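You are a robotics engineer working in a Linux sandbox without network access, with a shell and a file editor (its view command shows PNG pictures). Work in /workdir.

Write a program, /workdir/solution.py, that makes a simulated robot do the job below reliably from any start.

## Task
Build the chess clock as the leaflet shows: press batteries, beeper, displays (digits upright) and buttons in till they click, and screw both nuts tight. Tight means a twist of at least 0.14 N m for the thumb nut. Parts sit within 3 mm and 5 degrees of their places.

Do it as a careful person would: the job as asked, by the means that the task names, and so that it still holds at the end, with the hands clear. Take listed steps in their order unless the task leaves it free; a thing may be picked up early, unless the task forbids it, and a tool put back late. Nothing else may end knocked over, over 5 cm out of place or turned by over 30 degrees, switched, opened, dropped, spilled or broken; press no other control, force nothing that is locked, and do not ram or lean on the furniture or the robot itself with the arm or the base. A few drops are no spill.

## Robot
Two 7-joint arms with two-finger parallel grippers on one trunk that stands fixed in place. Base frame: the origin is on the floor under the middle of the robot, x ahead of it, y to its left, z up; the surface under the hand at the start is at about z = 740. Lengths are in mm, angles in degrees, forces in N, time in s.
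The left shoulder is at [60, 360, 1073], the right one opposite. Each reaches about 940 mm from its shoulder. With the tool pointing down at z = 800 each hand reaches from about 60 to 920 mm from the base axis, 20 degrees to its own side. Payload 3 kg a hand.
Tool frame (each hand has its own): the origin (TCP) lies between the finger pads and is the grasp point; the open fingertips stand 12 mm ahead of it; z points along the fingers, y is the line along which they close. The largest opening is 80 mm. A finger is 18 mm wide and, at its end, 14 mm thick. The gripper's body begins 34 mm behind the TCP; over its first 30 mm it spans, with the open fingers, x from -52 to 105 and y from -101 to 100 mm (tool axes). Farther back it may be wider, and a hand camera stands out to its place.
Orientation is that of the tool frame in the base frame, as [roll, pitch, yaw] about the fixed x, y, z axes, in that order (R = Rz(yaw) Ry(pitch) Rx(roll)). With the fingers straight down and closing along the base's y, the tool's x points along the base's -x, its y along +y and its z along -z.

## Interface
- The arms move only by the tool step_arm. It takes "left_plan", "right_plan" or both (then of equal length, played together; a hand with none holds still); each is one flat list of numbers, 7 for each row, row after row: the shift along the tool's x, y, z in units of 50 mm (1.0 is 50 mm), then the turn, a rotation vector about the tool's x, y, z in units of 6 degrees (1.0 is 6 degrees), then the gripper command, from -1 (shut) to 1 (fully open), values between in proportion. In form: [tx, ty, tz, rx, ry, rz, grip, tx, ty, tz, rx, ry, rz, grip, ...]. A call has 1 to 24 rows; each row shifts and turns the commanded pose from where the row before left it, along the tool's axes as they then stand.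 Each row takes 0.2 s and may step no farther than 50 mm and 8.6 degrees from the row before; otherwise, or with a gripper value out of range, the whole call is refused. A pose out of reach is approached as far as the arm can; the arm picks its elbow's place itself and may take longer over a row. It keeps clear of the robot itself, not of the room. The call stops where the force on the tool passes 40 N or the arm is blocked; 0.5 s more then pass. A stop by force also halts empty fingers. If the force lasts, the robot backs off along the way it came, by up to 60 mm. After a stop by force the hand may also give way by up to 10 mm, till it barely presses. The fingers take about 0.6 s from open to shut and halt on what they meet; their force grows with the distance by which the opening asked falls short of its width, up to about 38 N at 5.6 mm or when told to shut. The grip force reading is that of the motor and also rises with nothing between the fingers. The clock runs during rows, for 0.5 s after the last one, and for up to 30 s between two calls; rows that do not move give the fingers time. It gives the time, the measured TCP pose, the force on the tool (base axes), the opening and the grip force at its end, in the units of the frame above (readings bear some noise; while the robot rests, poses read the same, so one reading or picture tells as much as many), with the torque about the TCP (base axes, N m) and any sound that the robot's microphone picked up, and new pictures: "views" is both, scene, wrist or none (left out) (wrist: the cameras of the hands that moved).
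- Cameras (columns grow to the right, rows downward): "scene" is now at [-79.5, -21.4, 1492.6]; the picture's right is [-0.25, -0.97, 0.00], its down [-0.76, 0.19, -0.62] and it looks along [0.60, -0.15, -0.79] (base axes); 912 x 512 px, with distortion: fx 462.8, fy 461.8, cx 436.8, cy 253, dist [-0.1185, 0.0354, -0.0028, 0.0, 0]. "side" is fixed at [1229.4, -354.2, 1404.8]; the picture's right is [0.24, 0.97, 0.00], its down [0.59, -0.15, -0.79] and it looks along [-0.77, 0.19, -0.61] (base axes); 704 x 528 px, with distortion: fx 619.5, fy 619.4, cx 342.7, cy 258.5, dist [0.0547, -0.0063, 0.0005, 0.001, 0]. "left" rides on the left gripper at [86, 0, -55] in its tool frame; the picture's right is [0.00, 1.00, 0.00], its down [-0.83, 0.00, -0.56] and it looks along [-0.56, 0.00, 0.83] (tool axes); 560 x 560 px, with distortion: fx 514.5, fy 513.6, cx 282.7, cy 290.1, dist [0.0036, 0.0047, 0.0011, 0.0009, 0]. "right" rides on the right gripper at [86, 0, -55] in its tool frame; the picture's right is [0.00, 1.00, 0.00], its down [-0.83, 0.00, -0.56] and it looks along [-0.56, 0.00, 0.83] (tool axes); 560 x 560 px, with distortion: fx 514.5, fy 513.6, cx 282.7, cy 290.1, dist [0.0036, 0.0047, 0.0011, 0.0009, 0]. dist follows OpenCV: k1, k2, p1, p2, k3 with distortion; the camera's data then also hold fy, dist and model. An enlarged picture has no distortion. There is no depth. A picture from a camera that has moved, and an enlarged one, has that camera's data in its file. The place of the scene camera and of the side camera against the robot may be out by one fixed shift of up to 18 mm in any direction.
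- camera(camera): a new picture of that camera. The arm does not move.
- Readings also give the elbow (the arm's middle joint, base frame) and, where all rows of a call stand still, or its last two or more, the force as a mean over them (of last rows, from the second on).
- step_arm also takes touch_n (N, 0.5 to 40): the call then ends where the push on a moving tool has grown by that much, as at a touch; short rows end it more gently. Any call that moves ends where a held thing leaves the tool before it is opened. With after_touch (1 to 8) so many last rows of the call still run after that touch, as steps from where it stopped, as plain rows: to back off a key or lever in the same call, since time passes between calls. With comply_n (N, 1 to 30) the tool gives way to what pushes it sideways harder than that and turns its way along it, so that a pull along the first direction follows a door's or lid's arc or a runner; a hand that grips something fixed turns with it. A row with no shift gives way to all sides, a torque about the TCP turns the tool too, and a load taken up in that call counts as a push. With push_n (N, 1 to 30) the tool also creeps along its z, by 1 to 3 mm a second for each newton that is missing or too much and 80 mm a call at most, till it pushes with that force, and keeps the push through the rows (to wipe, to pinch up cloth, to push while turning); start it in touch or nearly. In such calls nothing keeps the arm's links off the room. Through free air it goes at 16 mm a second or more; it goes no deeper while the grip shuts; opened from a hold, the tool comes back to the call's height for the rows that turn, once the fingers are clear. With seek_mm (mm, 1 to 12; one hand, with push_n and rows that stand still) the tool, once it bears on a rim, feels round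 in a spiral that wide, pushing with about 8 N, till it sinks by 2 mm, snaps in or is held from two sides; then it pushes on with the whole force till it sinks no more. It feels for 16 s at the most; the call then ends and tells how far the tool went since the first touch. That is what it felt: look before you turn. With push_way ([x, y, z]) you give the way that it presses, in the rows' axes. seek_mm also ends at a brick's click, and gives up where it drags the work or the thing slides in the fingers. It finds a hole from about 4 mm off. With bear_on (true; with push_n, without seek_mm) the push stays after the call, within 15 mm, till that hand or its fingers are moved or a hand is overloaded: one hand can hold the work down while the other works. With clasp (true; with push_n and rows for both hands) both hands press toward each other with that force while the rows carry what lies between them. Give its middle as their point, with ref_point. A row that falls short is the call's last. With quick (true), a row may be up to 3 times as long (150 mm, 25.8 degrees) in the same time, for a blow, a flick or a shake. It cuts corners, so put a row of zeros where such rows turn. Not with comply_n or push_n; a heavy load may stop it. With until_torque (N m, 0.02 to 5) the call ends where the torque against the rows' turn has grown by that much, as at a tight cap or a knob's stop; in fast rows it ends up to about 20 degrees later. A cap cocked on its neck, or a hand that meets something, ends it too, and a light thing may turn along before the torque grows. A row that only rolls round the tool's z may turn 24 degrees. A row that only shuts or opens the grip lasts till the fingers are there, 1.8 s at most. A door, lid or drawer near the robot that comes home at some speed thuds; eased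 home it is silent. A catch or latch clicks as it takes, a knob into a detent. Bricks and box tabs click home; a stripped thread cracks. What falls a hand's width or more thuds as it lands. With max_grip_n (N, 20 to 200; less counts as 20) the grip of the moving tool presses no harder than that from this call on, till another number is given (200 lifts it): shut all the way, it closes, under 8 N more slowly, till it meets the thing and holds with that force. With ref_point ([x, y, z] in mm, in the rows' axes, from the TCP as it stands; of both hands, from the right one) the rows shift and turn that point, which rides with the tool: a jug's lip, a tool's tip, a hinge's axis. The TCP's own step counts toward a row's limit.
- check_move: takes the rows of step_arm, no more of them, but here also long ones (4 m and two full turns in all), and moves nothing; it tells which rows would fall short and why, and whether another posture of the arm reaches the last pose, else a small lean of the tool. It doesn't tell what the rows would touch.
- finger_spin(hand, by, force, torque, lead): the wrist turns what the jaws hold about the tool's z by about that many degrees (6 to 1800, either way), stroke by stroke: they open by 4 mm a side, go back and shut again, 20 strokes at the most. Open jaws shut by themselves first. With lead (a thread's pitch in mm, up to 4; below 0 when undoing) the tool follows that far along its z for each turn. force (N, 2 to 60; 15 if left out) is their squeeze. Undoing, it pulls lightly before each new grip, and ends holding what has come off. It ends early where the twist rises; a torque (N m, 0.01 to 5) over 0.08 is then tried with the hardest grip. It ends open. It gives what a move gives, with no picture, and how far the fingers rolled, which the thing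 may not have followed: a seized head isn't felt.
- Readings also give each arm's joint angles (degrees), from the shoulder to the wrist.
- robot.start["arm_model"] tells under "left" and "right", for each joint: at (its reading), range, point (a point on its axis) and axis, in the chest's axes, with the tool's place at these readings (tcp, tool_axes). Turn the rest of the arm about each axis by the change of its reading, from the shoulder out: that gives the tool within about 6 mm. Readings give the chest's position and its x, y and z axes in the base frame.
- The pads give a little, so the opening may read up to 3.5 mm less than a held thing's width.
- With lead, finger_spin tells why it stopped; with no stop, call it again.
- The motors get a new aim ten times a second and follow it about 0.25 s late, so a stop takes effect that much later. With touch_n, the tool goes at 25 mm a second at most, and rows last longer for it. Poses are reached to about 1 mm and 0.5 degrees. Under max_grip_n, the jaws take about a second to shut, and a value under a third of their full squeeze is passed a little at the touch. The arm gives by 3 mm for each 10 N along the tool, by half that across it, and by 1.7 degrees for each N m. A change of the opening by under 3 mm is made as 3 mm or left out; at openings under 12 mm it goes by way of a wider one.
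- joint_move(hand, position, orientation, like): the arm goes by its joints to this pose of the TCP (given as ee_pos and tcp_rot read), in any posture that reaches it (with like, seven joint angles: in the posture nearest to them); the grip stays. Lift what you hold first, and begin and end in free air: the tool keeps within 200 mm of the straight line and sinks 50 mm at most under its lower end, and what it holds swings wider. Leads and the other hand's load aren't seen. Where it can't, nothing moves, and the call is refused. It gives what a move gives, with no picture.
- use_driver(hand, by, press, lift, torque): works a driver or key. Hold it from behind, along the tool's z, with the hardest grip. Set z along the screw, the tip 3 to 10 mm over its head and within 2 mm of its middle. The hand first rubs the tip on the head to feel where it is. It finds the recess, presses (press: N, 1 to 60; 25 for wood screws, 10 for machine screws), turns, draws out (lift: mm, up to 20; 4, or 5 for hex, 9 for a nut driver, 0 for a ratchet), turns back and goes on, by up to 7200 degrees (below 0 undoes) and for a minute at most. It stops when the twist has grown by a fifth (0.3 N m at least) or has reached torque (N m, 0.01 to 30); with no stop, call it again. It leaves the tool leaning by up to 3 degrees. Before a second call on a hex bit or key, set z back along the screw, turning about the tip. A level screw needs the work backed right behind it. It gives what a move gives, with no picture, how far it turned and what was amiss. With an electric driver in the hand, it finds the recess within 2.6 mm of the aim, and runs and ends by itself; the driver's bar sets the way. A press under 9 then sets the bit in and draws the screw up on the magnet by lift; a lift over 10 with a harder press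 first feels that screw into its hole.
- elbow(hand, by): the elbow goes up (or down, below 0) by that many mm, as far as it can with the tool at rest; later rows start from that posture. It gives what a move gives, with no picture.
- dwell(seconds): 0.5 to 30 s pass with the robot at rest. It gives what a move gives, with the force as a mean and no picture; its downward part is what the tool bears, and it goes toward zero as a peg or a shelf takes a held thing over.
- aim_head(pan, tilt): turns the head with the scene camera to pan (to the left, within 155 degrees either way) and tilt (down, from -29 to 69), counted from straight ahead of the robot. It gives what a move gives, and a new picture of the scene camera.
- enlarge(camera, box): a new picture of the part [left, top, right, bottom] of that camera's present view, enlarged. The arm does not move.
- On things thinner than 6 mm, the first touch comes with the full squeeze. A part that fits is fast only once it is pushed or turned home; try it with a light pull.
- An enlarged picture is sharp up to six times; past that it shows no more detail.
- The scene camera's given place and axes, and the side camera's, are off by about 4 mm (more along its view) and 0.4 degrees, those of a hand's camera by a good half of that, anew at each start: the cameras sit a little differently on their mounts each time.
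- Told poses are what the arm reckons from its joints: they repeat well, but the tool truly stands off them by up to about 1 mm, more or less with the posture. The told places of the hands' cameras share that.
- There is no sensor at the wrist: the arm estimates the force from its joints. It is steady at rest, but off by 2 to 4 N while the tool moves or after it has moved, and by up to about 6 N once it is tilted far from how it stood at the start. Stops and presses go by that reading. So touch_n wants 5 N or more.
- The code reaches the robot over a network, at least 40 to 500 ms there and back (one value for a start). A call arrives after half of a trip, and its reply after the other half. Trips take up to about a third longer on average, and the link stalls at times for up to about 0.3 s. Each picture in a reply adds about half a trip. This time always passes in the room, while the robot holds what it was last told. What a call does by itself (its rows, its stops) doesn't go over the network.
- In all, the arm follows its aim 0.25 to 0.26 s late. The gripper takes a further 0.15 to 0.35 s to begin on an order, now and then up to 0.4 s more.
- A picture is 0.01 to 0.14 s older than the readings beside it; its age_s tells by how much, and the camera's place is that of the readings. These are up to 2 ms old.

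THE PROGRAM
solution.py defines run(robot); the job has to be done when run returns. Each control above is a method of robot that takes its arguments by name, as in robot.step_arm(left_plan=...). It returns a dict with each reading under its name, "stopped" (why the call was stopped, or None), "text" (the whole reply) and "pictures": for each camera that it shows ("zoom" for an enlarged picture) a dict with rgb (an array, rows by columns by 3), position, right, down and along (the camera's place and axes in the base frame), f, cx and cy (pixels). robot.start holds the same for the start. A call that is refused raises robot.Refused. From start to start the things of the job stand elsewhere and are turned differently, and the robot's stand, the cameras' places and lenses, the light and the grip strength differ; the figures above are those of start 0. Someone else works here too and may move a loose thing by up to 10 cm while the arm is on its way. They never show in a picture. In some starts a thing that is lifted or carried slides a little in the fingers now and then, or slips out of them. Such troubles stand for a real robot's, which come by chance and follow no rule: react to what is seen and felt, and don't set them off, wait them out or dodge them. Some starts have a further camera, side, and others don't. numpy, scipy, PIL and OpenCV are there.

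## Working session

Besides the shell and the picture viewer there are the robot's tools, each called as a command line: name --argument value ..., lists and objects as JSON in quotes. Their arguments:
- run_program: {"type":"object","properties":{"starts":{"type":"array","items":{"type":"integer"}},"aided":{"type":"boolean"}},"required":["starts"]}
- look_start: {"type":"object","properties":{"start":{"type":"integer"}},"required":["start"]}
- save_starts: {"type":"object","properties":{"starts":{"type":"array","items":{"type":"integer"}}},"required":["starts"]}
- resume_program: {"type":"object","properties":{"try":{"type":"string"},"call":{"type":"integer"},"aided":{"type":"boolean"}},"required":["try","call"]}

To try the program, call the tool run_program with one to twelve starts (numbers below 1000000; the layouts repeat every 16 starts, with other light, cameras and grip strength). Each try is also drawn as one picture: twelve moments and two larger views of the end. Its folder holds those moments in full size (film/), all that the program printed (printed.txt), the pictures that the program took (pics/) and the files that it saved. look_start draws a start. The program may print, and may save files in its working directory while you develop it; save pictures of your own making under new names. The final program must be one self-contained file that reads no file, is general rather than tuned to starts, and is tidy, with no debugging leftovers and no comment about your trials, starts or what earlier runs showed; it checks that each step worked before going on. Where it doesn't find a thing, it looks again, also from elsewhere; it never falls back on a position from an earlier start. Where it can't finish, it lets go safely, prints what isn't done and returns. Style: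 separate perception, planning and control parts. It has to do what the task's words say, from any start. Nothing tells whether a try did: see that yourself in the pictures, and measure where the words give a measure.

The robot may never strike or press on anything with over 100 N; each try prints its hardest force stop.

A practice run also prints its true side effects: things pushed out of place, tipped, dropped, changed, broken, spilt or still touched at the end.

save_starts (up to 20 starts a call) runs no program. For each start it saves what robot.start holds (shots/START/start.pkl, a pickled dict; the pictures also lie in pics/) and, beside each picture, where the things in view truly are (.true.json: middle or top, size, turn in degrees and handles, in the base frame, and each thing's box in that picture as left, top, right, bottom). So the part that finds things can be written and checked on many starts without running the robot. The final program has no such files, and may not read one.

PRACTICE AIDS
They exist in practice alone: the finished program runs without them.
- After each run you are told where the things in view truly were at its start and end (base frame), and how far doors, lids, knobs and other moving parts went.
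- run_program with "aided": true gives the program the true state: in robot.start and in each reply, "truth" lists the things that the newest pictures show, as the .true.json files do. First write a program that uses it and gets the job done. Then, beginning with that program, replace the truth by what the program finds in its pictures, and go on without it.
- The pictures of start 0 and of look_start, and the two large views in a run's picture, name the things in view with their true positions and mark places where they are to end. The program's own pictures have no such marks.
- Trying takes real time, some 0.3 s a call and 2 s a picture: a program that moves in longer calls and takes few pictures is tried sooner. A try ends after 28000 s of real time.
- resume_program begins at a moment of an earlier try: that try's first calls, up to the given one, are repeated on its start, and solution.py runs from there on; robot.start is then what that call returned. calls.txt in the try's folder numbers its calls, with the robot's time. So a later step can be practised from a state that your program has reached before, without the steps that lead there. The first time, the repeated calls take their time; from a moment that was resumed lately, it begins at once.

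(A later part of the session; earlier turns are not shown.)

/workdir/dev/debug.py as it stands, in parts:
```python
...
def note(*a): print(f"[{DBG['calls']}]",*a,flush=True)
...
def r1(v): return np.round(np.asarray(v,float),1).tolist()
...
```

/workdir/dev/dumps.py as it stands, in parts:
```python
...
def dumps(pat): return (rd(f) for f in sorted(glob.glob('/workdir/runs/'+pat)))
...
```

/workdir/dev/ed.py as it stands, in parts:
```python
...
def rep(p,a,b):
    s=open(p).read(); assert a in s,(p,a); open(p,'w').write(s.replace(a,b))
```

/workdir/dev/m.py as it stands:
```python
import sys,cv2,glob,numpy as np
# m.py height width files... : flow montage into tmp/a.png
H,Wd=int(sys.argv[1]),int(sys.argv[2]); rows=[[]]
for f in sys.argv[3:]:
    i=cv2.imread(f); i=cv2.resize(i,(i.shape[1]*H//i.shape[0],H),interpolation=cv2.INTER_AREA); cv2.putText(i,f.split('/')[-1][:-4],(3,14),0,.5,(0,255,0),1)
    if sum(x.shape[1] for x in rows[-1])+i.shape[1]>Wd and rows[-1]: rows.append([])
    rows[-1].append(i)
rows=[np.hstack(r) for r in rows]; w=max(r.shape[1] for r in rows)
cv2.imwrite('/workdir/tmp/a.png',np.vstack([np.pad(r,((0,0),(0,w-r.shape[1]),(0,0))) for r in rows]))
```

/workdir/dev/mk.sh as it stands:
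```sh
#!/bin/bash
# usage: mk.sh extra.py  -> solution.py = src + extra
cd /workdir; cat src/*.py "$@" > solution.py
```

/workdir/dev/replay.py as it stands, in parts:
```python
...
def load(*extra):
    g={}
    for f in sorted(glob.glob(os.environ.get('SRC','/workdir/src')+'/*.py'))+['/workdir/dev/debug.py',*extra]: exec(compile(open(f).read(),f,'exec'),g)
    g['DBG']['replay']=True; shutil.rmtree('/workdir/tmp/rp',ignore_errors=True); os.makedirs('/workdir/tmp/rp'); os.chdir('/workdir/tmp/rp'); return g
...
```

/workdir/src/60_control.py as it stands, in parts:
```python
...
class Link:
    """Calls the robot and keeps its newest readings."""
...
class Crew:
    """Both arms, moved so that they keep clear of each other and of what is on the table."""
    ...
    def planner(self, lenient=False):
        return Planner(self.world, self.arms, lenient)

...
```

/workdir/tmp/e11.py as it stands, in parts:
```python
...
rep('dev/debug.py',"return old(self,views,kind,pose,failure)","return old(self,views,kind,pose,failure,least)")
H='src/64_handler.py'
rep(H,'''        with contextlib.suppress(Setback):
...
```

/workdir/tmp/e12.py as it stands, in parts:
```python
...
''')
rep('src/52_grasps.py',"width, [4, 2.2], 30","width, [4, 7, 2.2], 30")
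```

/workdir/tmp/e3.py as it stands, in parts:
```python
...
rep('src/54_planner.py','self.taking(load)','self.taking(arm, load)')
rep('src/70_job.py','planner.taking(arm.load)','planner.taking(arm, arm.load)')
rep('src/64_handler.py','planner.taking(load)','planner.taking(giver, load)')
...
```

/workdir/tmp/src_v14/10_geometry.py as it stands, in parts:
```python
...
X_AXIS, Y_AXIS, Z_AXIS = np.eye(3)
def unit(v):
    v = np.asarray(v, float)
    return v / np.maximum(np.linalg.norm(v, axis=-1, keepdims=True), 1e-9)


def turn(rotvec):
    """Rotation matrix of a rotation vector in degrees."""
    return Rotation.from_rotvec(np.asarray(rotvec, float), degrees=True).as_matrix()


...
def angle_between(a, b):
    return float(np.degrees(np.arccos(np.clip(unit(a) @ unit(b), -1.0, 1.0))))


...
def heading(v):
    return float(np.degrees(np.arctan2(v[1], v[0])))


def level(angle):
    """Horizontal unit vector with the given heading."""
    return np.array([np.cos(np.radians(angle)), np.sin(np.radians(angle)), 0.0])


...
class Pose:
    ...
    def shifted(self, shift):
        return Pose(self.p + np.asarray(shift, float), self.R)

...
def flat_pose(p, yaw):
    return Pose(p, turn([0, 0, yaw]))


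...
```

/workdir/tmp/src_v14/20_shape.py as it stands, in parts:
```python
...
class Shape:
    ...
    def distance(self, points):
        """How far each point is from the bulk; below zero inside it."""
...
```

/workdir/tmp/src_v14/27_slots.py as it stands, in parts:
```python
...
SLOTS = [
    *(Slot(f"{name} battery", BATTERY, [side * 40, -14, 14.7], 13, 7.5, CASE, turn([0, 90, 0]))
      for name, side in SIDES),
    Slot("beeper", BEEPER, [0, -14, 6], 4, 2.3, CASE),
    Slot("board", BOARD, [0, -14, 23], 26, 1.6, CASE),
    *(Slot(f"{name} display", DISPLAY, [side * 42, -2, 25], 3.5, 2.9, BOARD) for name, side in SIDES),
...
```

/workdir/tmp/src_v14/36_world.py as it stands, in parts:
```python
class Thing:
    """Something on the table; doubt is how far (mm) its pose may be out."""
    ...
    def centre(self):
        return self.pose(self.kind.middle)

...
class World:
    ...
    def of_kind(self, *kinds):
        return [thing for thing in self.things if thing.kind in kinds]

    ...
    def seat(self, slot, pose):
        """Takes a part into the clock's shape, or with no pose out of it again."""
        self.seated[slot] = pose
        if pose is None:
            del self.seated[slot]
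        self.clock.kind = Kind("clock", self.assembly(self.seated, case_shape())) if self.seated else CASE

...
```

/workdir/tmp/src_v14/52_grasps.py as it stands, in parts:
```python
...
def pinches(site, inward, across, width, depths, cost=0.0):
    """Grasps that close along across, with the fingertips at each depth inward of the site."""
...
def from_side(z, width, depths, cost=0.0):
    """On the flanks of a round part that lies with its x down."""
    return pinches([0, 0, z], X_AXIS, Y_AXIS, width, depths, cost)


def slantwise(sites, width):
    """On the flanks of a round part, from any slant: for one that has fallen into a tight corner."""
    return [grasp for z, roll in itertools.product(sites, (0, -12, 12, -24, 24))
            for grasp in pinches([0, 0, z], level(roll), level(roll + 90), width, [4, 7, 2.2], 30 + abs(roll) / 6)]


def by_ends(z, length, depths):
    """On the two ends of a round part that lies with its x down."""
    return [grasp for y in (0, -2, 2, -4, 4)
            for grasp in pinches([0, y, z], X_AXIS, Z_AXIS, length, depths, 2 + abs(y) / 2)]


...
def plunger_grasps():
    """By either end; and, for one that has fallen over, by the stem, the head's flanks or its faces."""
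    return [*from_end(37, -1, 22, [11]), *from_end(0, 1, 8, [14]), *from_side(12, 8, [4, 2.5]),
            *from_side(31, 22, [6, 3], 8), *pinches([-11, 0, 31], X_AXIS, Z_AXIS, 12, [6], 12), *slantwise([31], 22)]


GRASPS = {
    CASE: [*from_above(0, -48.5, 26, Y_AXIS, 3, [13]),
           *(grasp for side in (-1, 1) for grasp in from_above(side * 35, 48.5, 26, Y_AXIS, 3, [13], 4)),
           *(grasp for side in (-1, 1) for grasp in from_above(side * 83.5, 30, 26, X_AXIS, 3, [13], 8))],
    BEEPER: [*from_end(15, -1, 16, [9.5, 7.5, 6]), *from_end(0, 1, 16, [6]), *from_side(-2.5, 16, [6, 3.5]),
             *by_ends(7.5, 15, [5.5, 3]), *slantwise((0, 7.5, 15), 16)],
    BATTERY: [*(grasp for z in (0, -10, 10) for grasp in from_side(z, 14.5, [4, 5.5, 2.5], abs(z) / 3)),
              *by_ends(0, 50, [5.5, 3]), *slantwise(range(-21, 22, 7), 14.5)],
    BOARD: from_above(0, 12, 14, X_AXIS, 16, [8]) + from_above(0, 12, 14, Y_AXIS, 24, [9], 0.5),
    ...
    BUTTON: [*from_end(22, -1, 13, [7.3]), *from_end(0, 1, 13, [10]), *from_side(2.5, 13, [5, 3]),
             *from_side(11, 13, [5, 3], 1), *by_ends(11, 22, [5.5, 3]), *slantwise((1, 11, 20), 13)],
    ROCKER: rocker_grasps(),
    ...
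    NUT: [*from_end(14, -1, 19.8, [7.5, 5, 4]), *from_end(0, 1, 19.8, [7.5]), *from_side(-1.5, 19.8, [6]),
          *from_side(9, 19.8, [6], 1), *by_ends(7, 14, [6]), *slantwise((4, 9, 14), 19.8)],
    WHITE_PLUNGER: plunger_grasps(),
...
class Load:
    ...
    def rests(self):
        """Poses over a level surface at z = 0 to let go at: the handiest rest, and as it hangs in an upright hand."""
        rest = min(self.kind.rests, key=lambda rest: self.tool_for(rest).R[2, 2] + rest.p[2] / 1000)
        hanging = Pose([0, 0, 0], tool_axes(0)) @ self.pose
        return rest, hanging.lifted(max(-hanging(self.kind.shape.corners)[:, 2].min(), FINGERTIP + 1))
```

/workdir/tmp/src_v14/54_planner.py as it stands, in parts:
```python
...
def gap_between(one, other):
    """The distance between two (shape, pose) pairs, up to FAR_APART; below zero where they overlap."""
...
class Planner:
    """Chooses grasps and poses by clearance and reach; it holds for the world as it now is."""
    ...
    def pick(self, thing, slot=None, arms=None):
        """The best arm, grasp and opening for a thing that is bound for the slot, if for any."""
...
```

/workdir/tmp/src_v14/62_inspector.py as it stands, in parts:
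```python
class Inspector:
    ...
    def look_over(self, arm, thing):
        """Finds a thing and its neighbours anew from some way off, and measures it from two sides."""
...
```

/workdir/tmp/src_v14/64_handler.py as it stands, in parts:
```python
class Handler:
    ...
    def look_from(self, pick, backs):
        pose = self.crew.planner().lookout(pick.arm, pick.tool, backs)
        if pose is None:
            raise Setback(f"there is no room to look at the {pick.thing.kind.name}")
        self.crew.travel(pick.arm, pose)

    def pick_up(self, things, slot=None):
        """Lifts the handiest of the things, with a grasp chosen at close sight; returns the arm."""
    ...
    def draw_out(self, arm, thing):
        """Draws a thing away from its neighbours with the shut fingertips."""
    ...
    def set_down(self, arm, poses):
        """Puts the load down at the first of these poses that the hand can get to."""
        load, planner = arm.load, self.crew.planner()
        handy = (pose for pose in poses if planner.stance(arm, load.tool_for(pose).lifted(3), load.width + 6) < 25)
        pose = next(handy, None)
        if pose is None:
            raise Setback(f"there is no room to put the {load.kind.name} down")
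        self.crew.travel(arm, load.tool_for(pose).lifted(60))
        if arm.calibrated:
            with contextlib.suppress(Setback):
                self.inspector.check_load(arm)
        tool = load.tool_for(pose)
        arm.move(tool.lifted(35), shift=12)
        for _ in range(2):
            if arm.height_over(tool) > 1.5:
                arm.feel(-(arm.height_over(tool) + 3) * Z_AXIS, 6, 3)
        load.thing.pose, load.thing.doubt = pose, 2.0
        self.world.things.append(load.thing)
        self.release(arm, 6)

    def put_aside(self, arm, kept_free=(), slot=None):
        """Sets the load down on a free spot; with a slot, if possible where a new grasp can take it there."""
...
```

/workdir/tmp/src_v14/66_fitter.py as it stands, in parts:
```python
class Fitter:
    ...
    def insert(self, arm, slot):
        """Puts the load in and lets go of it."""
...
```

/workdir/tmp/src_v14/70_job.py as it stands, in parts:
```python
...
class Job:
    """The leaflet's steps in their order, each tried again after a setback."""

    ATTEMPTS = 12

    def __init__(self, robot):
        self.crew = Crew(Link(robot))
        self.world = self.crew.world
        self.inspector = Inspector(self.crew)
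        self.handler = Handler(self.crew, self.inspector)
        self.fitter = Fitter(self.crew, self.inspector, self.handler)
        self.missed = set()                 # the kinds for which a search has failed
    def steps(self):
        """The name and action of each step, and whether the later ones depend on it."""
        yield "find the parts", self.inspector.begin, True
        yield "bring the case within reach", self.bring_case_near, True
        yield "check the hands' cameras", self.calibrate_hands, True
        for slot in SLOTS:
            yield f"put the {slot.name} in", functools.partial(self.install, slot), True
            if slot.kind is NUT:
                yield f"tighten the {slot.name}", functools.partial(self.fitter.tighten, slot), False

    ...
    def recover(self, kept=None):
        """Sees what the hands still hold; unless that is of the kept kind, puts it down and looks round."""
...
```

```bash
cd /workdir && cat > tmp/room.py <<'E'
import sys,pickle,numpy as np,time,importlib
sys.path.insert(0,'.'); sys.path.insert(0,'tmp')
S=importlib.import_module(sys.argv[1])
class R:
    start=pickle.load(open('shots/2041/start.pkl','rb'))
    class Refused(Exception): pass
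def world(n):
    crew=S.Crew(S.Link(R)); w=crew.world
    w.outline=np.array([[440,-700],[1100,-700],[1100,600],[440,600]],np.float32)
    w.clock.pose=S.flat_pose([646,-56,740],89); w.clock.doubt=0.5; w.things=[w.clock]
    for s in S.SLOTS[:n]: w.seat(s,s.pose)
    return crew,w
rng=np.random.default_rng(0)
for kind,n,rest in ((S.BUTTON,9,0),(S.BEEPER,2,1),(S.BATTERY,1,0),(S.NUT,12,1),(S.NUT,12,0),(S.WHITE_PLUNGER,14,1),(S.DISPLAY,5,0)):
    crew,w=world(n); res=[]; t0=time.time()
    while len(res)<40:
        p=np.r_[rng.uniform([-130,-95],[130,95]),0]
        pose=w.clock.pose@S.flat_pose(p,rng.uniform(0,360))@kind.rests[rest]
        g=S.gap_between((kind.shape,pose),w.clock.screen)
        d=w.clock.distance(pose(kind.shape.probes)).min()
        if not 0.3<d<30 or (np.abs(p[:2])<[85,50]).all(): continue
        t=S.Thing(kind,pose,0.5); w.things=[w.clock,t]
        pk=crew.planner().pick(t)
        res.append((d,pk.cost if pk else np.inf))
    res=np.array(res)
    print(kind.name,rest,'none',np.isinf(res[:,1]).mean(),'dists',np.sort(res[np.isinf(res[:,1]),0]).round().tolist(),'cost>25',(res[:,1]>25).mean(),'%.1fs'%((time.time()-t0)/40),flush=True)
E
python tmp/room.py final_v14
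```

```text
button 0 none 0.1 dists [2.0, 4.0, 4.0, 8.0] cost>25 0.15 0.2s
beeper 1 none 0.05 dists [1.0, 1.0] cost>25 0.175 0.1s
battery 0 none 0.05 dists [4.0, 4.0] cost>25 0.05 0.1s
nut 1 none 0.1 dists [1.0, 3.0, 4.0, 10.0] cost>25 0.15 0.2s
nut 0 none 0.0 dists [] cost>25 0.0 0.1s
white plunger 1 none 0.175 dists [0.0, 1.0, 3.0, 3.0, 4.0, 8.0, 8.0] cost>25 0.225 0.2s
display 0 none 0.0 dists [] cost>25 0.0 0.0s
```

```bash
cd /workdir && sed -n 120,200p dev/debug.py; grep -n "probes" -B2 -A14 src/20_shape.py | head -90; cat dev/ed.py; grep -n "def turn\b\|def turn(" -A6 src/10_geometry.py; grep -n "def level" -A4 src/10_geometry.py
```

```text
        t=W.clock if n=='clock' else Thing(K[n],None); t.pose,t.doubt=Pose(*P),d; W.things.append(t)
    for a,s in zip(job.crew.arms,S['arms']):
        a.calibrated=True; a.correction=Pose(*s['cor']); a.palette=Palette.__new__(Palette); a.palette.cast=s['cast']; a.opening=s['opening']; a.aim=Pose(*s['aim']); a.drift=s['drift']; a.lens.focal,a.lens.centre=s['lens']
        a.kinematics.__dict__.update(s['kin']|dict(tool=Pose(*s['kin']['tool'])))
        if s['load']: a.load=Load(Thing(K[s['load'][0]],Pose()),Pose(*s['load'][1]),s['load'][2])
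import sys as _sys, builtins as _b
def quiet(f):
    """All prints go to notes.txt; only the last lines are echoed."""
    def g(robot):
        if DBG.get('replay'): return f(robot)
        out=_sys.stdout; _sys.stdout=open('notes.txt','w')
        try: f(robot)
        except Exception: traceback.print_exc(file=_sys.stdout)
        finally: _sys.stdout.close(); _sys.stdout=out; print(''.join(l[:160]+'\n' for l in open('notes.txt').read().split('\n')[-2:-1]))
    return g
@wrap_method(Fitter,'lower')
def _(old,self,arm,slot,tool,frame):
    DBG['ref']=(tool,frame); save_state(DBG['job'],'above '+slot.name); note(' frame',r1(frame.offset_from(self.world.clock.pose))); old(self,arm,slot,tool,frame)
@wrap_method(Arm,'feel')
def _(old,self,shift,force,pace=2.0):
    t=old(self,shift,force,pace)
    if DBG.get('ref') and self.load: tool,frame=DBG['ref']; note('  feel',force,t,r1(frame.R.T@(self.pose.p-tool.p)),'F',r1(self.reading('contact_force')),'w',self.width)
    return t
@wrap_method(Job,'__init__')
def _(old,self,robot):
    old(self,robot); DBG['job']=self
    if 'STATE' in globals(): load_state(self,STATE)
@wrap_method(Job,'install')
def _(old,self,slot):
    note('==',slot.name); old(self,slot); DBG['ref']=None; save_state(self,slot.name)
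@wrap_method(Handler,'look_from')
def _(old,self,pick,backs):
    DBG['ref']=None
    if backs[0]>100: note(' pick',pick.thing.kind.name,pick.arm.name,round(pick.cost),r1(pick.thing.centre))
    return old(self,pick,backs)
@wrap_method(Job,'steps')
def _(old,self):
    skip=[s.name for s in SLOTS[:FIRST]]
    for i,(name,action,needed) in enumerate(old(self)):
        if 'STATE' in globals() and (i<3 or any(s.name in name for s in self.world.seated)): continue
        if any(n in name for n in skip): continue
        def traced(action=action):
            try: action()
            except Setback: raise
            except Exception: traceback.print_exc(file=_sys.stdout); raise
        yield name,traced,needed
        if i==2: save_state(self,'begun')
        if name==globals().get('LAST'): return
@wrap_method(Setback,'__init__')
def _(old,self,*a):
    old(self,*a); note(' SB',str(a[0])[:150])
@wrap_method(Planner,'meeting')
def _(old,self,giver):
    m=old(self,giver); note(' meeting',m and r1(m.tool.p),m and round(m.cost,1)); return m
run=quiet(run)
108-
109-    @functools.cached_property
110:    def probes(self):
111-        """Points on the edges and corners, for measuring gaps."""
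112-        corners = [list(itertools.product(*box.T)) for box in self.boxes]
113-        rims = [[x, y, z] + radius * level(angle) for x, y, radius, *heights in self.rods
114-                for z in heights for angle in range(0, 360, 45)]
115-        return np.vstack([self.points[::2], *corners, *rims])
116-
117-    @functools.cached_property
118-    def bounds(self):
119-        """The lowest and highest corner of a box round the whole shape."""
120-        x, y, radius, low, high = self.rods.T
121-        corners = np.vstack([*self.boxes, np.c_[x - radius, y - radius, low],
122-                             np.c_[x + radius, y + radius, high]])
123-        return corners.min(0), corners.max(0)
124-
def sub(p,a,b,new):
    s=open(p).read(); i=s.index(a); j=s.index(b,i) if b else len(s); open(p,'w').write(s[:i]+new+s[j:])
def rep(p,a,b):
    s=open(p).read(); assert a in s,(p,a); open(p,'w').write(s.replace(a,b))
13:def turn(rotvec):
14-    """Rotation matrix of a rotation vector in degrees."""
15-    return Rotation.from_rotvec(np.asarray(rotvec, float), degrees=True).as_matrix()
16-
17-
18-def turn_of(rot):
19-    """Rotation vector, in degrees, of a rotation matrix."""
35:def level(angle):
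36-    """Horizontal unit vector with the given heading."""
37-    return np.array([np.cos(np.radians(angle)), np.sin(np.radians(angle)), 0.0])
38-
39-
```

```bash
cd /workdir && python - <<'E'
import sys; sys.path.insert(0,'dev')
from ed import rep
p='src/52_grasps.py'
rep(p,'''def by_ends(z, length, depths):''','''def askew(z, length, width):
    """Across a lying round part at an angle, where the hand has no room to stand square to it."""
    grasps = []
    for angle in (-40, -20, 20, 40):
        cos, sin, _ = level(abs(angle))
        span = min(width * cos + length * sin, (width + 18 * sin) / cos)      # by its rims, or the pads' edges
        grasps += pinches([0, 0, z], X_AXIS, turn(angle * X_AXIS) @ Y_AXIS, span, [4], 40)
    return grasps


def by_ends(z, length, depths):''')
rep(p,'''            *from_side(31, 22, [6, 3], 8), *pinches([-11, 0, 31], X_AXIS, Z_AXIS, 12, [6], 12), *slantwise([31], 22)]''',
'''            *from_side(31, 22, [6, 3], 8), *pinches([-11, 0, 31], X_AXIS, Z_AXIS, 12, [6], 12),
            *slantwise([31], 22), *askew(31, 12, 22)]''')
rep(p,'''*slantwise((0, 7.5, 15), 16)],''','''*slantwise((0, 7.5, 15), 16), *askew(7.5, 15, 16)],''')
rep(p,'''*slantwise(range(-21, 22, 7), 14.5)],''','''*slantwise(range(-21, 22, 7), 14.5), *askew(0, 50, 14.5)],''')
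rep(p,'''*slantwise((1, 11, 20), 13)],''','''*slantwise((1, 11, 20), 13), *askew(11, 22, 13)],''')
rep(p,'''*slantwise((4, 9, 14), 19.8)],''','''*slantwise((4, 9, 14), 19.8), *askew(9, 10, 19.8)],''')
E
cat src/*.py > tmp/cand.py; python tmp/room.py cand
```

```text
button 0 none 0.05 dists [2.0, 4.0] cost>25 0.15 0.2s
beeper 1 none 0.05 dists [1.0, 1.0] cost>25 0.175 0.1s
battery 0 none 0.05 dists [4.0, 4.0] cost>25 0.05 0.1s
nut 1 none 0.05 dists [1.0, 3.0] cost>25 0.15 0.3s
nut 0 none 0.0 dists [] cost>25 0.0 0.1s
white plunger 1 none 0.075 dists [0.0, 1.0, 8.0] cost>25 0.225 0.2s
display 0 none 0.0 dists [] cost>25 0.0 0.0s
```

```bash
cd /workdir && cat > tmp/warm.py <<'E'
import sys,pickle
start,n,last=int(sys.argv[1]),int(sys.argv[2]),sys.argv[3]
s=pickle.load(open(f'shots/{start}/start.pkl','rb'))
import json,numpy as np
model=json.loads(json.dumps(s['arm_model'],default=lambda a:np.asarray(a).tolist()))
open('tmp/first.py','w').write(f'''
FIRST=0
LAST={last!r}
MODEL={model!r}
_li=Link.__init__
def _link(self,robot):
    _li(self,robot)
    self.readings['arm_model']=MODEL
    self.readings['pictures']={{n:robot.camera(camera=n)['pictures'][n] for n in ('left','right')}}
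Link.__init__=_link
_ji=Job.__init__
def _job(self,robot):
    _ji(self,robot)
    for s in SLOTS[:{n}]:
        self.world.seat(s,s.pose); self.fitter.clicked.add(s)
Job.__init__=_job
'''+(open(sys.argv[4]).read() if len(sys.argv)>4 else ''))
E
python - <<'E'
import sys; sys.path.insert(0,'dev')
from ed import rep
rep('src/70_job.py','ATTEMPTS = 12','ATTEMPTS = 24')
rep('src/64_handler.py','Z_AXIS, 6, 3)','Z_AXIS, 6, 1.6)')
E
python tmp/warm.py 2041 9 "put the button 4 in" && dev/mk.sh dev/debug.py tmp/first.py && python -c "import solution"
```

```text
(no output)
```

resume_program --try "063_start2041" --call 872

```text
start 2041: the program ran to its end; ended at 3803 s after 1456 calls; force stops 2, the hardest at 40 N; side effects: clock button on the floor; picture: runs/067_start2041/film.png
truly, at the start (base frame, mm): clock case middle [646.0, -56.0, 764.0], turned 89.0 degrees; circuit board middle [749.0, 128.0, 759.0], turned -23.0 degrees; rocker bar middle [642.0, -261.0, 760.0], turned -90.0 degrees; clock cover middle [750.0, -310.0, 754.0], turned -90.0 degrees; white plunger middle [569.0, -382.0, 766.0], turned -79.0 degrees; black plunger middle [615.0, -516.0, 758.0], turned 81.0 degrees; battery middle [496.0, 169.0, 747.0], turned 101.0 degrees; battery middle [755.0, -137.0, 747.0], turned 99.0 degrees; beeper middle [501.0, -44.0, 747.0], turned -109.0 degrees; clock display middle [519.0, 284.0, 747.0], turned -88.0 degrees; clock display middle [589.0, 141.0, 755.0], turned -18.0 degrees; push button middle [899.0, -318.0, 746.0], turned -73.0 degrees; push button middle [668.0, -510.0, 746.0], turned 61.0 degrees; push button middle [842.0, -156.0, 746.0], turned -16.0 degrees; push button middle [711.0, -184.0, 746.0],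 turned 79.0 degrees; thumb nut middle [516.0, -452.0, 750.0], turned 103.0 degrees
truly, at the end (base frame, mm): clock case middle [646.0, -56.0, 764.0], turned 89.0 degrees; circuit board middle [659.0, -57.0, 770.0], turned 89.0 degrees; rocker bar middle [642.0, -261.0, 760.0], turned -90.0 degrees; clock cover middle [720.0, -580.0, 754.0], turned -90.0 degrees; white plunger middle [569.0, -382.0, 766.0], turned -79.0 degrees; black plunger middle [615.0, -516.0, 758.0], turned 81.0 degrees; clock display middle [648.0, -15.0, 773.0], turned 89.0 degrees; clock display middle [647.0, -99.0, 773.0], turned 89.0 degrees; push button middle [1197.0, -888.0, 7.0], turned 136.0 degrees; push button middle [677.0, -70.0, 777.0], turned -140.0 degrees; push button middle [678.0, -44.0, 777.0], turned -50.0 degrees; push button middle [677.0, -96.0, 777.0], turned -3.0 degrees; thumb nut middle [516.0, -452.0, 750.0], turned 103.0 degrees; thumb nut middle [676.0, -434.0, 755.0], turned 139.0 degrees; parts board middle [605.0, -321.0, 751.0], turned -90.0 degrees
Not done: put the button 4 in.
```

```bash
cd /workdir && cp tmp/final_v14.py solution.py; cat runs/067_start2041/notes.txt | cut -c1-200
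```

```text
[13]  survey unseen [('button', 1)]
[25]  swing [-11.1, 31.6, 40.1, 102.7, -24.3, 54.6, -63.1] [23.0, 25.2, 1.2, 103.5, -0.7, 51.3, -77.8]
[37] calib right [0.6, -0.1, 0.1, -0.4, -0.0, 0.1] at [645.3 -56.5 740. ], turned 89.0, tilted 0.0
[37]  survey unseen [('button', 1)]
[39]  swing [2.8, -20.2, -34.1, 139.8, -13.3, 57.8, -22.5] [-31.2, -16.9, -1.7, 140.3, -0.6, 56.6, -32.5]
[49]  swing [5.1, 41.2, 35.5, 85.6, -25.6, 61.5, -64.3] [31.2, 35.6, 1.4, 86.5, -1.0, 58.0, -77.4]
[62] calib left [-0.9, -0.4, -1.2, -0.3, 0.0, -0.1] at [645.5 -55.7 740. ], turned 89.1, tilted 0.0
[62] == left battery
[62] == right battery
[62] == beeper
[62] == board
[62] == left display
[62] == right display
[62] == button 1
[62] == button 2
[62] == button 3
[62] == button 4
[62]  SEARCH button
[64]  swing [14.9, -30.1, -33.4, 146.8, -18.8, 60.3, -5.7] [-19.8, -25.4, -0.9, 147.9, -0.4, 57.5, -20.4]
[68]  swing [14.1, 29.0, 32.1, 88.7, -47.8, 82.3, -59.5] [39.1, 25.5, 0.5, 89.9, -34.6, 75.6, -65.8]
[76]  swing [3.0, -20.2, -34.2, 139.6, -13.2, 58.3, -22.8] [-31.2, -16.9, -1.7, 140.3, -0.6, 56.6, -32.5]
[107]  SB no button is to be seen
[107]  pick cover right 2 [750.4, -310.6, 754.1]
[115]  measured cover [750.4, -309.7, 752.8] tilt0.0 d [0.1, -0.2, -0.6] sup [0.87, 0.79]
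[118]  close [-0.1, 0.2, 0.4, 0.0, 0.0, -0.0] sup0.81
[123]  grip right cover 23.5 at [-0.3, -34.0, 29.1] err [0.2, 0.2, -0.1, -0.0, 0.1, -0.3]
[127]  held cover [0.1, 0.2, -0.2, 0.1, 0.0, 0.3] sup0.79 
[131]  DOWN cover right at [ 720. -580.  740.], turned -90.0, tilted 0.0
Setback: no button is to be seen.
[147]  survey unseen [('button', 1)]
[147] == button 4
[147]  SEARCH button
[149]  swing [9.0, 30.4, 39.0, 88.6, -50.9, 84.3, -58.1] [39.1, 25.3, 0.5, 90.1, -34.6, 75.6, -65.7]
[157]  swing [4.4, -20.9, -35.5, 139.7, -14.2, 58.3, -21.9] [-31.2, -16.9, -1.7, 140.3, -0.6, 56.6, -32.5]
[188]  SB no button is to be seen
Setback: no button is to be seen.
[204]  survey unseen [('button', 1)]
[204] == button 4
[204]  SEARCH button
[206]  swing [11.0, 29.8, 36.1, 88.4, -49.3, 83.6, -58.8] [39.1, 25.3, 0.5, 90.1, -34.6, 75.6, -65.7]
[214]  swing [4.2, -20.9, -35.5, 140.0, -14.0, 58.1, -22.0] [-31.2, -16.9, -1.7, 140.3, -0.6, 56.6, -32.5]
[245]  SB no button is to be seen
Setback: no button is to be seen.
[261]  survey unseen [('button', 1)]
[261] == button 4
[261]  SEARCH button
[263]  swing [11.3, 30.1, 35.9, 88.6, -49.7, 83.7, -58.5] [39.1, 25.3, 0.5, 90.1, -34.6, 75.6, -65.7]
[271]  swing [2.7, -20.6, -34.2, 140.1, -13.3, 57.9, -22.5] [-31.2, -16.9, -1.7, 140.3, -0.6, 56.6, -32.5]
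[278]  swing [-10.8, 15.3, 31.7, 107.6, -5.5, 93.4, 5.0] [17.8, 13.1, 0.7, 107.8, -0.2, 93.1, 0.0]
[304]  SB no button is to be seen
Setback: no button is to be seen.
[320]  survey unseen [('button', 1)]
[320] == button 4
[320]  SEARCH button
[322]  swing [11.1, 30.0, 36.0, 88.4, -49.6, 83.8, -58.8] [39.1, 25.3, 0.5, 90.1, -34.6, 75.6, -65.7]
[330]  swing [2.9, -20.6, -34.3, 140.0, -13.4, 57.7, -22.6] [-31.2, -16.9, -1.7, 140.3, -0.6, 56.6, -32.5]
[361]  SB no button is to be seen
Setback: no button is to be seen.
[377]  survey unseen [('button', 1)]
[377] == button 4
[377]  SEARCH button
[379]  swing [10.7, 29.8, 36.8, 88.9, -49.7, 83.6, -58.6] [39.1, 25.3, 0.5, 90.1, -34.6, 75.6, -65.7]
[387]  swing [2.6, -20.8, -34.1, 140.1, -13.5, 57.9, -22.4] [-31.2, -16.9, -1.7, 140.3, -0.6, 56.6, -32.5]
[418]  SB no button is to be seen
Setback: no button is to be seen.
[434]  survey unseen [('button', 1)]
[434] == button 4
[434]  SEARCH button
[436]  swing [11.1, 30.2, 36.2, 88.5, -49.6, 83.6, -58.5] [39.1, 25.3, 0.5, 90.1, -34.6, 75.6, -65.7]
[444]  swing [3.0, -20.1, -34.3, 139.4, -13.2, 58.2, -22.8] [-31.2, -16.9, -1.7, 140.3, -0.6, 56.6, -32.5]
[475]  SB no button is to be seen
Setback: no button is to be seen.
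[491]  survey unseen [('button', 1)]
[491] == button 4
[491]  SEARCH button
[493]  swing [10.9, 30.0, 36.4, 88.5, -49.6, 83.7, -58.6] [39.1, 25.3, 0.5, 90.1, -34.6, 75.6, -65.7]
[501]  swing [3.0, -19.9, -34.3, 139.7, -12.8, 57.8, -23.1] [-31.2, -16.9, -1.7, 140.3, -0.6, 56.6, -32.5]
[532]  SB no button is to be seen
Setback: no button is to be seen.
[548]  survey unseen [('button', 1)]
[548] == button 4
[548]  SEARCH button
[550]  swing [11.2, 29.7, 36.0, 88.9, -49.5, 83.4, -58.5] [39.1, 25.3, 0.5, 90.1, -34.6, 75.6, -65.7]
[558]  swing [3.1, -20.6, -34.6, 139.9, -13.3, 58.0, -22.4] [-31.2, -16.9, -1.7, 140.3, -0.6, 56.6, -32.5]
[565]  swing [-10.6, 14.9, 31.5, 107.9, -5.3, 93.5, 5.7] [17.8, 13.1, 0.7, 107.8, -0.2, 93.1, 0.0]
[591]  SB no button is to be seen
Setback: no button is to be seen.
[607]  survey unseen [('button', 1)]
[607] == button 4
[607]  SEARCH button
[609]  swing [10.9, 29.9, 36.3, 88.5, -49.3, 83.6, -58.9] [39.1, 25.3, 0.5, 90.1, -34.6, 75.6, -65.7]
[617]  swing [4.5, -20.4, -35.6, 139.6, -14.0, 58.1, -22.2] [-31.2, -16.9, -1.7, 140.3, -0.6, 56.6, -32.5]
[648]  SB no button is to be seen
Setback: no button is to be seen.
[664]  survey unseen [('button', 1)]
[664] == button 4
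[664]  SEARCH button
[666]  swing [11.1, 30.2, 36.2, 88.5, -49.8, 83.7, -58.6] [39.1, 25.3, 0.5, 90.1, -34.6, 75.6, -65.7]
[674]  swing [2.7, -20.2, -34.0, 139.9, -13.1, 58.0, -22.5] [-31.2, -16.9, -1.7, 140.3, -0.6, 56.6, -32.5]
[705]  SB no button is to be seen
Setback: no button is to be seen.
[721]  survey unseen [('button', 1)]
[721] == button 4
[721]  SEARCH button
[723]  swing [10.9, 29.9, 36.4, 88.8, -49.7, 83.6, -58.5] [39.1, 25.3, 0.5, 90.1, -34.6, 75.6, -65.7]
[731]  swing [3.0, -20.2, -34.3, 139.8, -13.2, 58.1, -22.6] [-31.2, -16.9, -1.7, 140.3, -0.6, 56.6, -32.5]
[762]  SB no button is to be seen
Setback: no button is to be seen.
[778]  survey unseen [('button', 1)]
[778] == button 4
[778]  SEARCH button
[780]  swing [10.5, 30.0, 36.8, 88.6, -49.7, 83.5, -58.7] [39.1, 25.3, 0.5, 90.1, -34.6, 75.6, -65.7]
[788]  swing [2.7, -19.9, -34.3, 139.8, -13.0, 57.8, -22.8] [-31.2, -16.9, -1.7, 140.3, -0.6, 56.6, -32.5]
[819]  SB no button is to be seen
Setback: no button is to be seen.
[835]  survey unseen [('button', 1)]
[835] == button 4
[835]  SEARCH button
[837]  swing [10.9, 29.8, 36.3, 88.7, -49.6, 83.5, -58.6] [39.1, 25.3, 0.5, 90.1, -34.6, 75.6, -65.7]
[845]  swing [2.8, -20.7, -34.3, 140.1, -13.6, 57.9, -22.2] [-31.2, -16.9, -1.7, 140.3, -0.6, 56.6, -32.5]
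[852]  swing [-10.5, 15.0, 31.4, 107.6, -5.7, 93.6, 5.1] [17.8, 13.1, 0.7, 107.8, -0.2, 93.1, 0.0]
[878]  SB no button is to be seen
Setback: no button is to be seen.
[894]  survey unseen [('button', 1)]
[894] == button 4
[894]  SEARCH button
[896]  swing [11.0, 30.0, 36.4, 88.9, -49.8, 83.5, -58.4] [39.1, 25.3, 0.5, 90.1, -34.6, 75.6, -65.7]
[904]  swing [4.4, -20.6, -35.9, 139.9, -13.6, 57.7, -22.4] [-31.2, -16.9, -1.7, 140.3, -0.6, 56.6, -32.5]
[935]  SB no button is to be seen
Setback: no button is to be seen.
[951]  survey unseen [('button', 1)]
[951] == button 4
[951]  SEARCH button
[953]  swing [11.3, 30.2, 35.9, 88.5, -49.8, 83.7, -58.5] [39.1, 25.3, 0.5, 90.1, -34.6, 75.6, -65.7]
[961]  swing [2.6, -21.0, -34.3, 140.5, -13.4, 57.8, -22.5] [-31.2, -16.9, -1.7, 140.3, -0.6, 56.6, -32.5]
[992]  SB no button is to be seen
Setback: no button is to be seen.
[1008]  survey unseen [('button', 1)]
[1008] == button 4
[1008]  SEARCH button
[1010]  swing [10.8, 30.1, 36.4, 88.6, -50.0, 83.5, -58.6] [39.1, 25.3, 0.5, 90.1, -34.6, 75.6, -65.7]
[1018]  swing [3.1, -20.3, -34.4, 139.7, -13.2, 58.2, -22.4] [-31.2, -16.9, -1.7, 140.3, -0.6, 56.6, -32.5]
[1049]  SB no button is to be seen
Setback: no button is to be seen.
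[1065]  survey unseen [('button', 1)]
[1065] == button 4
[1065]  SEARCH button
[1067]  swing [11.0, 30.3, 36.4, 88.2, -49.8, 84.0, -58.4] [39.1, 25.3, 0.5, 90.1, -34.6, 75.6, -65.7]
[1075]  swing [4.6, -21.1, -35.8, 139.9, -14.5, 58.3, -21.5] [-31.2, -16.9, -1.7, 140.3, -0.6, 56.6, -32.5]
[1106]  SB no button is to be seen
Setback: no button is to be seen.
[1122]  survey unseen [('button', 1)]
[1122] == button 4
[1122]  SEARCH button
[1124]  swing [10.6, 30.1, 36.7, 88.5, -49.6, 83.5, -58.5] [39.1, 25.3, 0.5, 90.1, -34.6, 75.6, -65.7]
[1132]  swing [3.0, -20.6, -34.4, 139.9, -13.5, 57.9, -22.5] [-31.2, -16.9, -1.7, 140.3, -0.6, 56.6, -32.5]
[1139]  swing [-11.0, 15.1, 31.7, 107.9, -5.5, 93.0, 5.3] [17.8, 13.1, 0.7, 107.8, -0.2, 93.1, 0.0]
[1165]  SB no button is to be seen
Setback: no button is to be seen.
[1181]  survey unseen [('button', 1)]
[1181] == button 4
[1181]  SEARCH button
[1183]  swing [10.9, 30.0, 36.4, 88.7, -49.9, 83.6, -58.3] [39.1, 25.3, 0.5, 90.1, -34.6, 75.6, -65.7]
[1191]  swing [3.1, -20.7, -34.3, 139.7, -14.1, 58.6, -22.0] [-31.2, -16.9, -1.7, 140.3, -0.6, 56.6, -32.5]
[1222]  SB no button is to be seen
Setback: no button is to be seen.
[1238]  survey unseen [('button', 1)]
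[1238] == button 4
[1238]  SEARCH button
[1240]  swing [10.7, 29.6, 36.4, 89.2, -49.8, 83.2, -58.5] [39.1, 25.3, 0.5, 90.1, -34.6, 75.6, -65.7]
[1248]  swing [2.7, -20.0, -34.2, 139.8, -12.8, 57.8, -23.0] [-31.2, -16.9, -1.7, 140.3, -0.6, 56.6, -32.5]
[1279]  SB no button is to be seen
Setback: no button is to be seen.
[1295]  survey unseen [('button', 1)]
[1295] == button 4
[1295]  SEARCH button
[1297]  swing [10.4, 30.2, 37.0, 88.5, -50.0, 83.8, -58.5] [39.1, 25.3, 0.5, 90.1, -34.6, 75.6, -65.7]
[1305]  swing [4.2, -20.7, -35.4, 139.8, -14.2, 58.1, -21.8] [-31.2, -16.9, -1.7, 140.3, -0.6, 56.6, -32.5]
[1336]  SB no button is to be seen
Setback: no button is to be seen.
[1352]  survey unseen [('button', 1)]
[1352] == button 4
[1352]  SEARCH button
[1354]  swing [11.0, 30.4, 36.3, 88.3, -50.2, 83.9, -58.6] [39.1, 25.3, 0.5, 90.1, -34.6, 75.6, -65.7]
[1362]  swing [2.8, -20.6, -34.1, 139.6, -13.6, 58.3, -22.4] [-31.2, -16.9, -1.7, 140.3, -0.6, 56.6, -32.5]
[1393]  SB no button is to be seen
Setback: no button is to be seen.
[1409]  survey unseen [('button', 1)]
[1409] == button 4
[1409]  SEARCH button
[1411]  swing [10.6, 29.7, 36.7, 89.0, -49.5, 83.6, -58.5] [39.1, 25.3, 0.5, 90.1, -34.6, 75.6, -65.7]
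[1419]  swing [2.8, -20.6, -34.3, 140.1, -13.5, 57.8, -22.3] [-31.2, -16.9, -1.7, 140.3, -0.6, 56.6, -32.5]
[1426]  swing [-10.7, 15.1, 31.5, 107.8, -5.6, 93.2, 5.1] [17.8, 13.1, 0.7, 107.8, -0.2, 93.1, 0.0]
[1452]  SB no button is to be seen
Setback: no button is to be seen.
Not done: put the button 4 in.
```

```bash
cd /workdir && ls runs/067_start2041/film runs/067_start2041/pics | head -50; head -5 runs/067_start2041/calls.txt; sed -n '720,735p;850,880p' runs/067_start2041/calls.txt | tr '\n' ';'; F=$(ls runs/067_start2041/pics/*scene.png | sort -V | head -1); python dev/m.py 620 2300 $F runs/063_start2041/pics/875_scene.png runs/067_start2041/film/0[0-1]*
```

```text
runs/067_start2041/film:
00_1175s.png
01_1386s.png
02_1582s.png
03_1753s.png
04_1947s.png
05_2228s.png
06_2414s.png
07_2691s.png
08_2979s.png
09_3252s.png
10_3527s.png
11_3803s.png

runs/067_start2041/pics:
1002_right.json
1002_right.png
1005_right.json
1005_right.png
1012_left.json
1012_left.png
1015_left.json
1015_left.png
1018_left.json
1018_left.png
1022_left.json
1022_left.png
1025_left.json
1025_left.png
1030_right.json
1030_right.png
1033_right.json
1033_right.png
1036_right.json
1036_right.png
1039_right.json
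1039_right.png
1043_zoom.json
1043_zoom.png
1045_zoom.json
1045_zoom.png
1047_zoom.json
1047_zoom.png
1050_right.json
1050_right.png
1059_right.json
1059_right.png
1067_scene.json
1067_scene.png
1068_zoom.json
1 3.1 s step_arm
2 4.1 s step_arm
3 6.0 s step_arm
4 7.0 s step_arm
5 8.0 s aim_head
720 1175.9 s step_arm;721 1179.1 s step_arm;722 1180.7 s dwell;723 1188.7 s step_arm;724 1189.7 s step_arm;725 1189.7 s enlarge;726 1191.0 s step_arm;727 1194.2 s step_arm;728 1195.8 s dwell;729 1201.2 s step_arm;730 1206.6 s step_arm;731 1208.9 s step_arm;732 1209.9 s step_arm;733 1210.0 s enlarge;734 1211.2 s step_arm;735 1214.6 s step_arm;850 1407.2 s step_arm;851 1408.1 s step_arm;852 1408.2 s enlarge;853 1409.4 s step_arm;854 1409.5 s enlarge;855 1410.5 s step_arm;856 1410.5 s enlarge;857 1412.9 s dwell;858 1417.8 s step_arm;859 1418.8 s step_arm;860 1419.8 s aim_head;861 1419.9 s enlarge;862 1420.0 s enlarge;863 1420.1 s enlarge;864 1420.2 s enlarge;865 1420.3 s enlarge;866 1420.4 s enlarge;867 1420.5 s enlarge;868 1420.5 s enlarge;869 1420.6 s enlarge;870 1420.7 s enlarge;871 1420.8 s enlarge;872 1420.9 s enlarge;873 1421.0 s camera;874 1421.1 s camera;875 1422.3 s aim_head;876 1422.5 s enlarge;877 1422.5 s enlarge;878 1422.6 s enlarge;879 1422.7 s enlarge;880 1422.8 s enlarge;
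```

View /workdir/tmp/a.png

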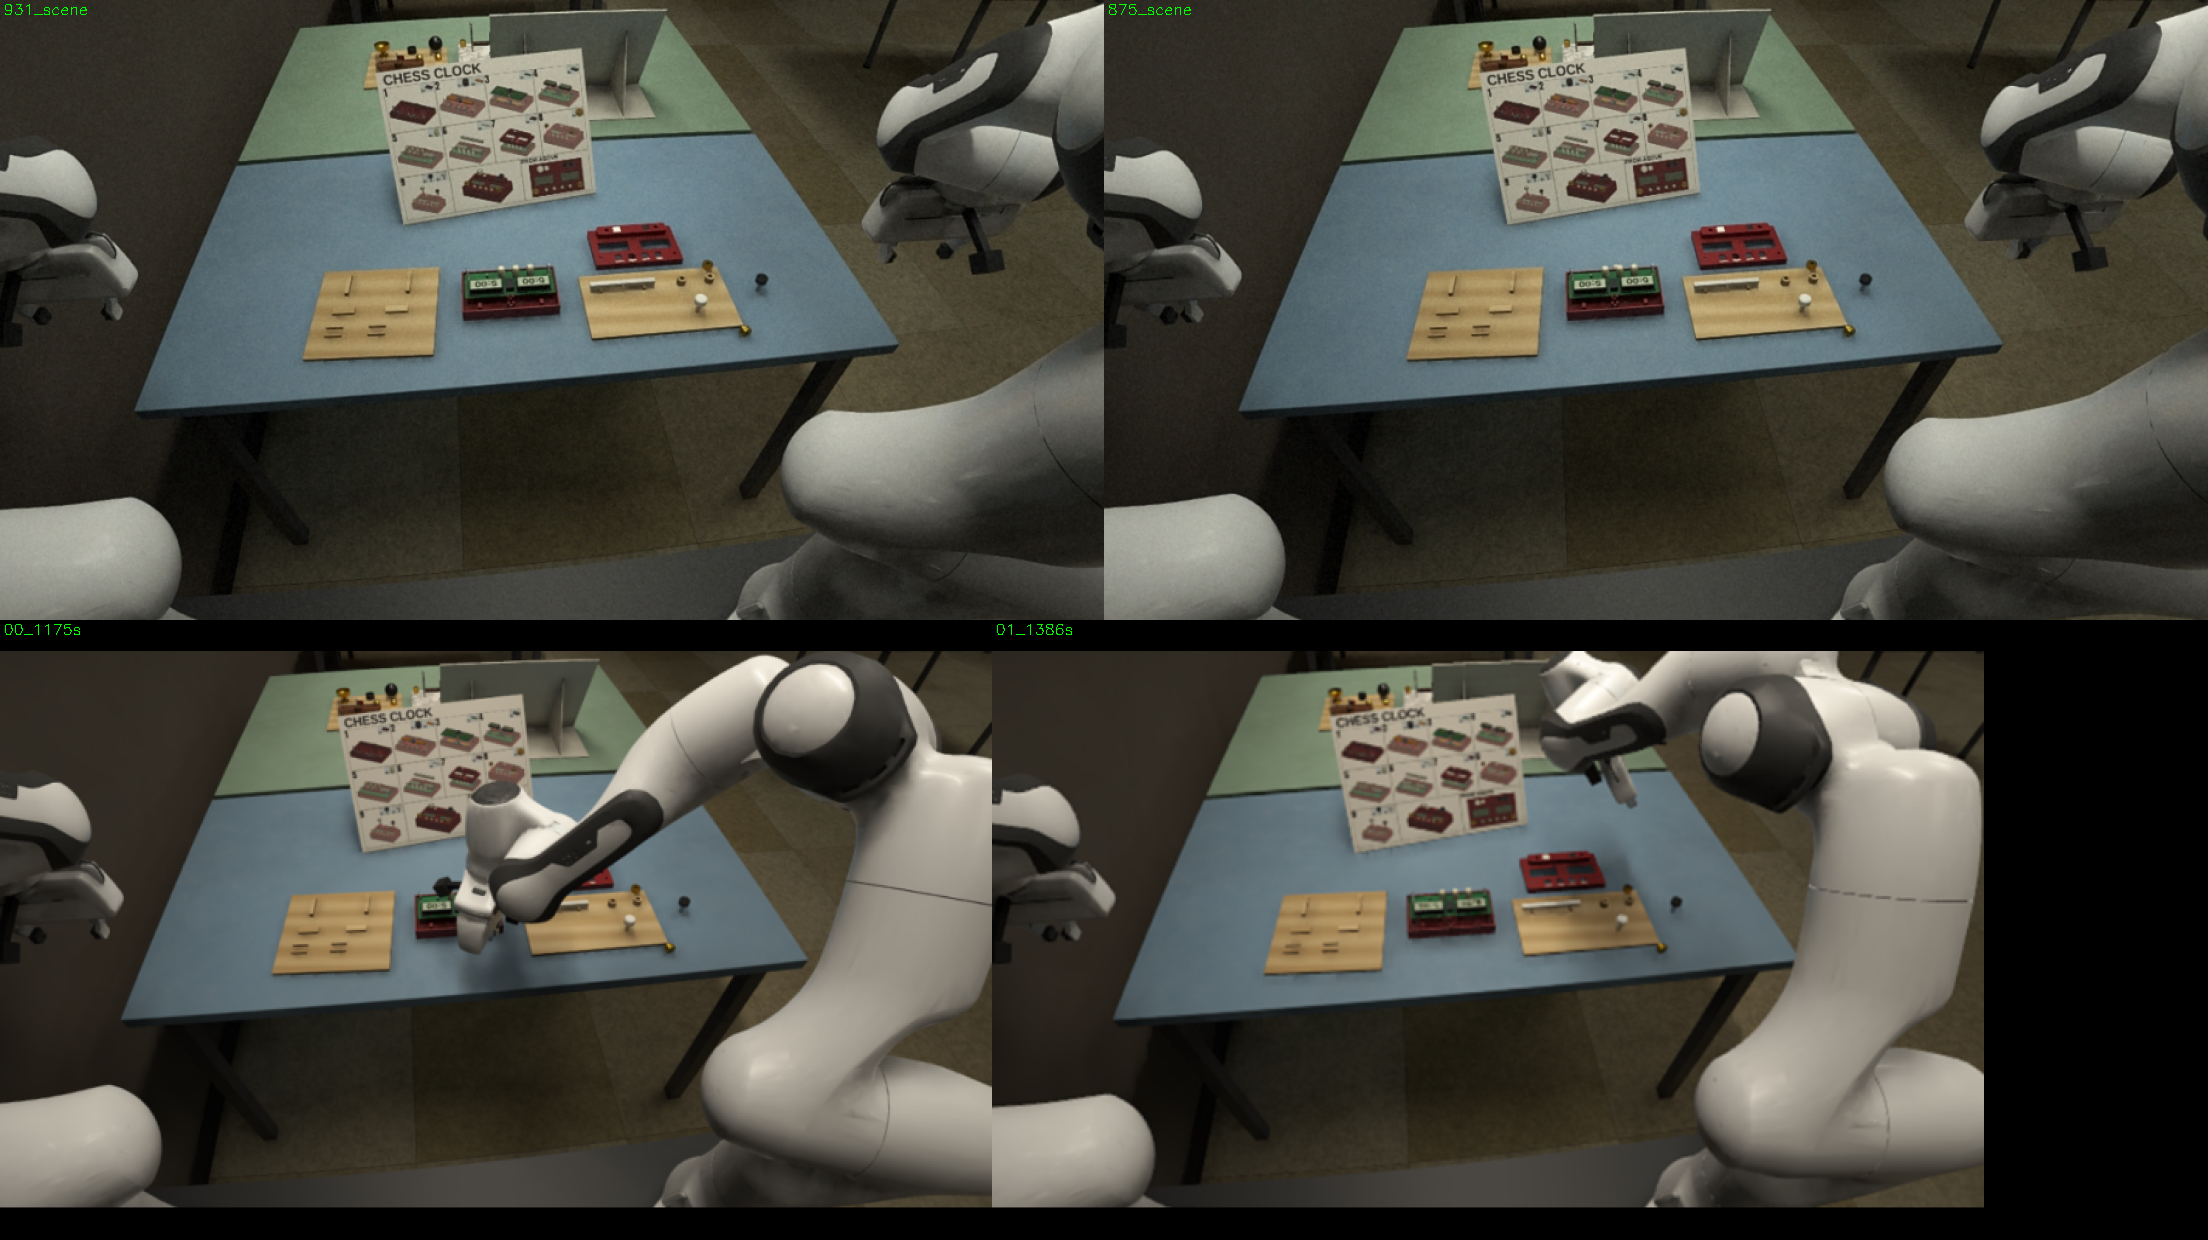

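```bash
cd /workdir && cat > tmp/first.py <<'E'
FIRST=0
def _steps(self):
    yield "find the parts", self.inspector.begin, True
    yield "check the hands' cameras", self.calibrate_hands, True
    W,H=self.world,self.handler
    def lying(): return [t for t in W.things if t.kind.round and 60<t.pose.tilt<120 and t.centre[0]<800 and t.centre[2]<753]
    todo=[]
    for t in lying():
        if sum(k is t.kind for k,_ in todo)<2: todo.append((t.kind,t.centre))
    for i,(kind,c) in enumerate(todo[:6]):
        def near():
            return min(W.of_kind(kind),key=lambda t:np.linalg.norm(t.centre-c))
        def drag():
            t=near(); pk=self.crew.planner(True).pick(t); arm=pk.arm; arm.opening=80
            H.look_from(pk,(150,120,90)); self.inspector.look_over(arm,t); before=t.centre
            ang=(0,45,90)[(i+int(c[0]))%3]; sh=28*level(heading(t.pose.R[:,2])+ang)
            if sh@(np.array([600,0,0])-t.centre)<0: sh=-sh
            old=Planner.way_out; Planner.way_out=lambda *a:sh
            H.draw_out(arm,t); Planner.way_out=old
            arm.opening=80; t.pose=t.pose.shifted(sh/2); H.look_from(pk,(150,120,90)); self.inspector.look_over(arm,t)
            note('DRAG',kind.name,ang,'moved',r1([(t.centre-before)@unit(sh),np.linalg.norm(t.centre-before)]))
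        def skew():
            t=near(); keep=GRASPS[kind]
            want=(20,40)[i%2]
            def sk(g):
                a=angle_between(g.pose.R[:,1],Y_AXIS); a=min(a,180-a)
                return g.cost>=40 and abs(g.pose.R[0,1])<0.01 and abs(a-want)<1
            GRASPS[kind]=[g for g in keep if sk(g)]
            note('SKEW',kind.name,want,round(GRASPS[kind][0].width,1))
            try: arm=H.pick_up([t])
            finally: GRASPS[kind]=keep
            H.put_aside(arm); note('SKEW carried, width',arm.width)
        for f in (drag,skew):
            def once(f=f):
                try: f()
                except Setback: self.recover()
            yield f.__name__,once,False
Job.steps=_steps
E
dev/mk.sh dev/debug.py tmp/first.py && python -c "import solution"
```

```text
(no output)
```

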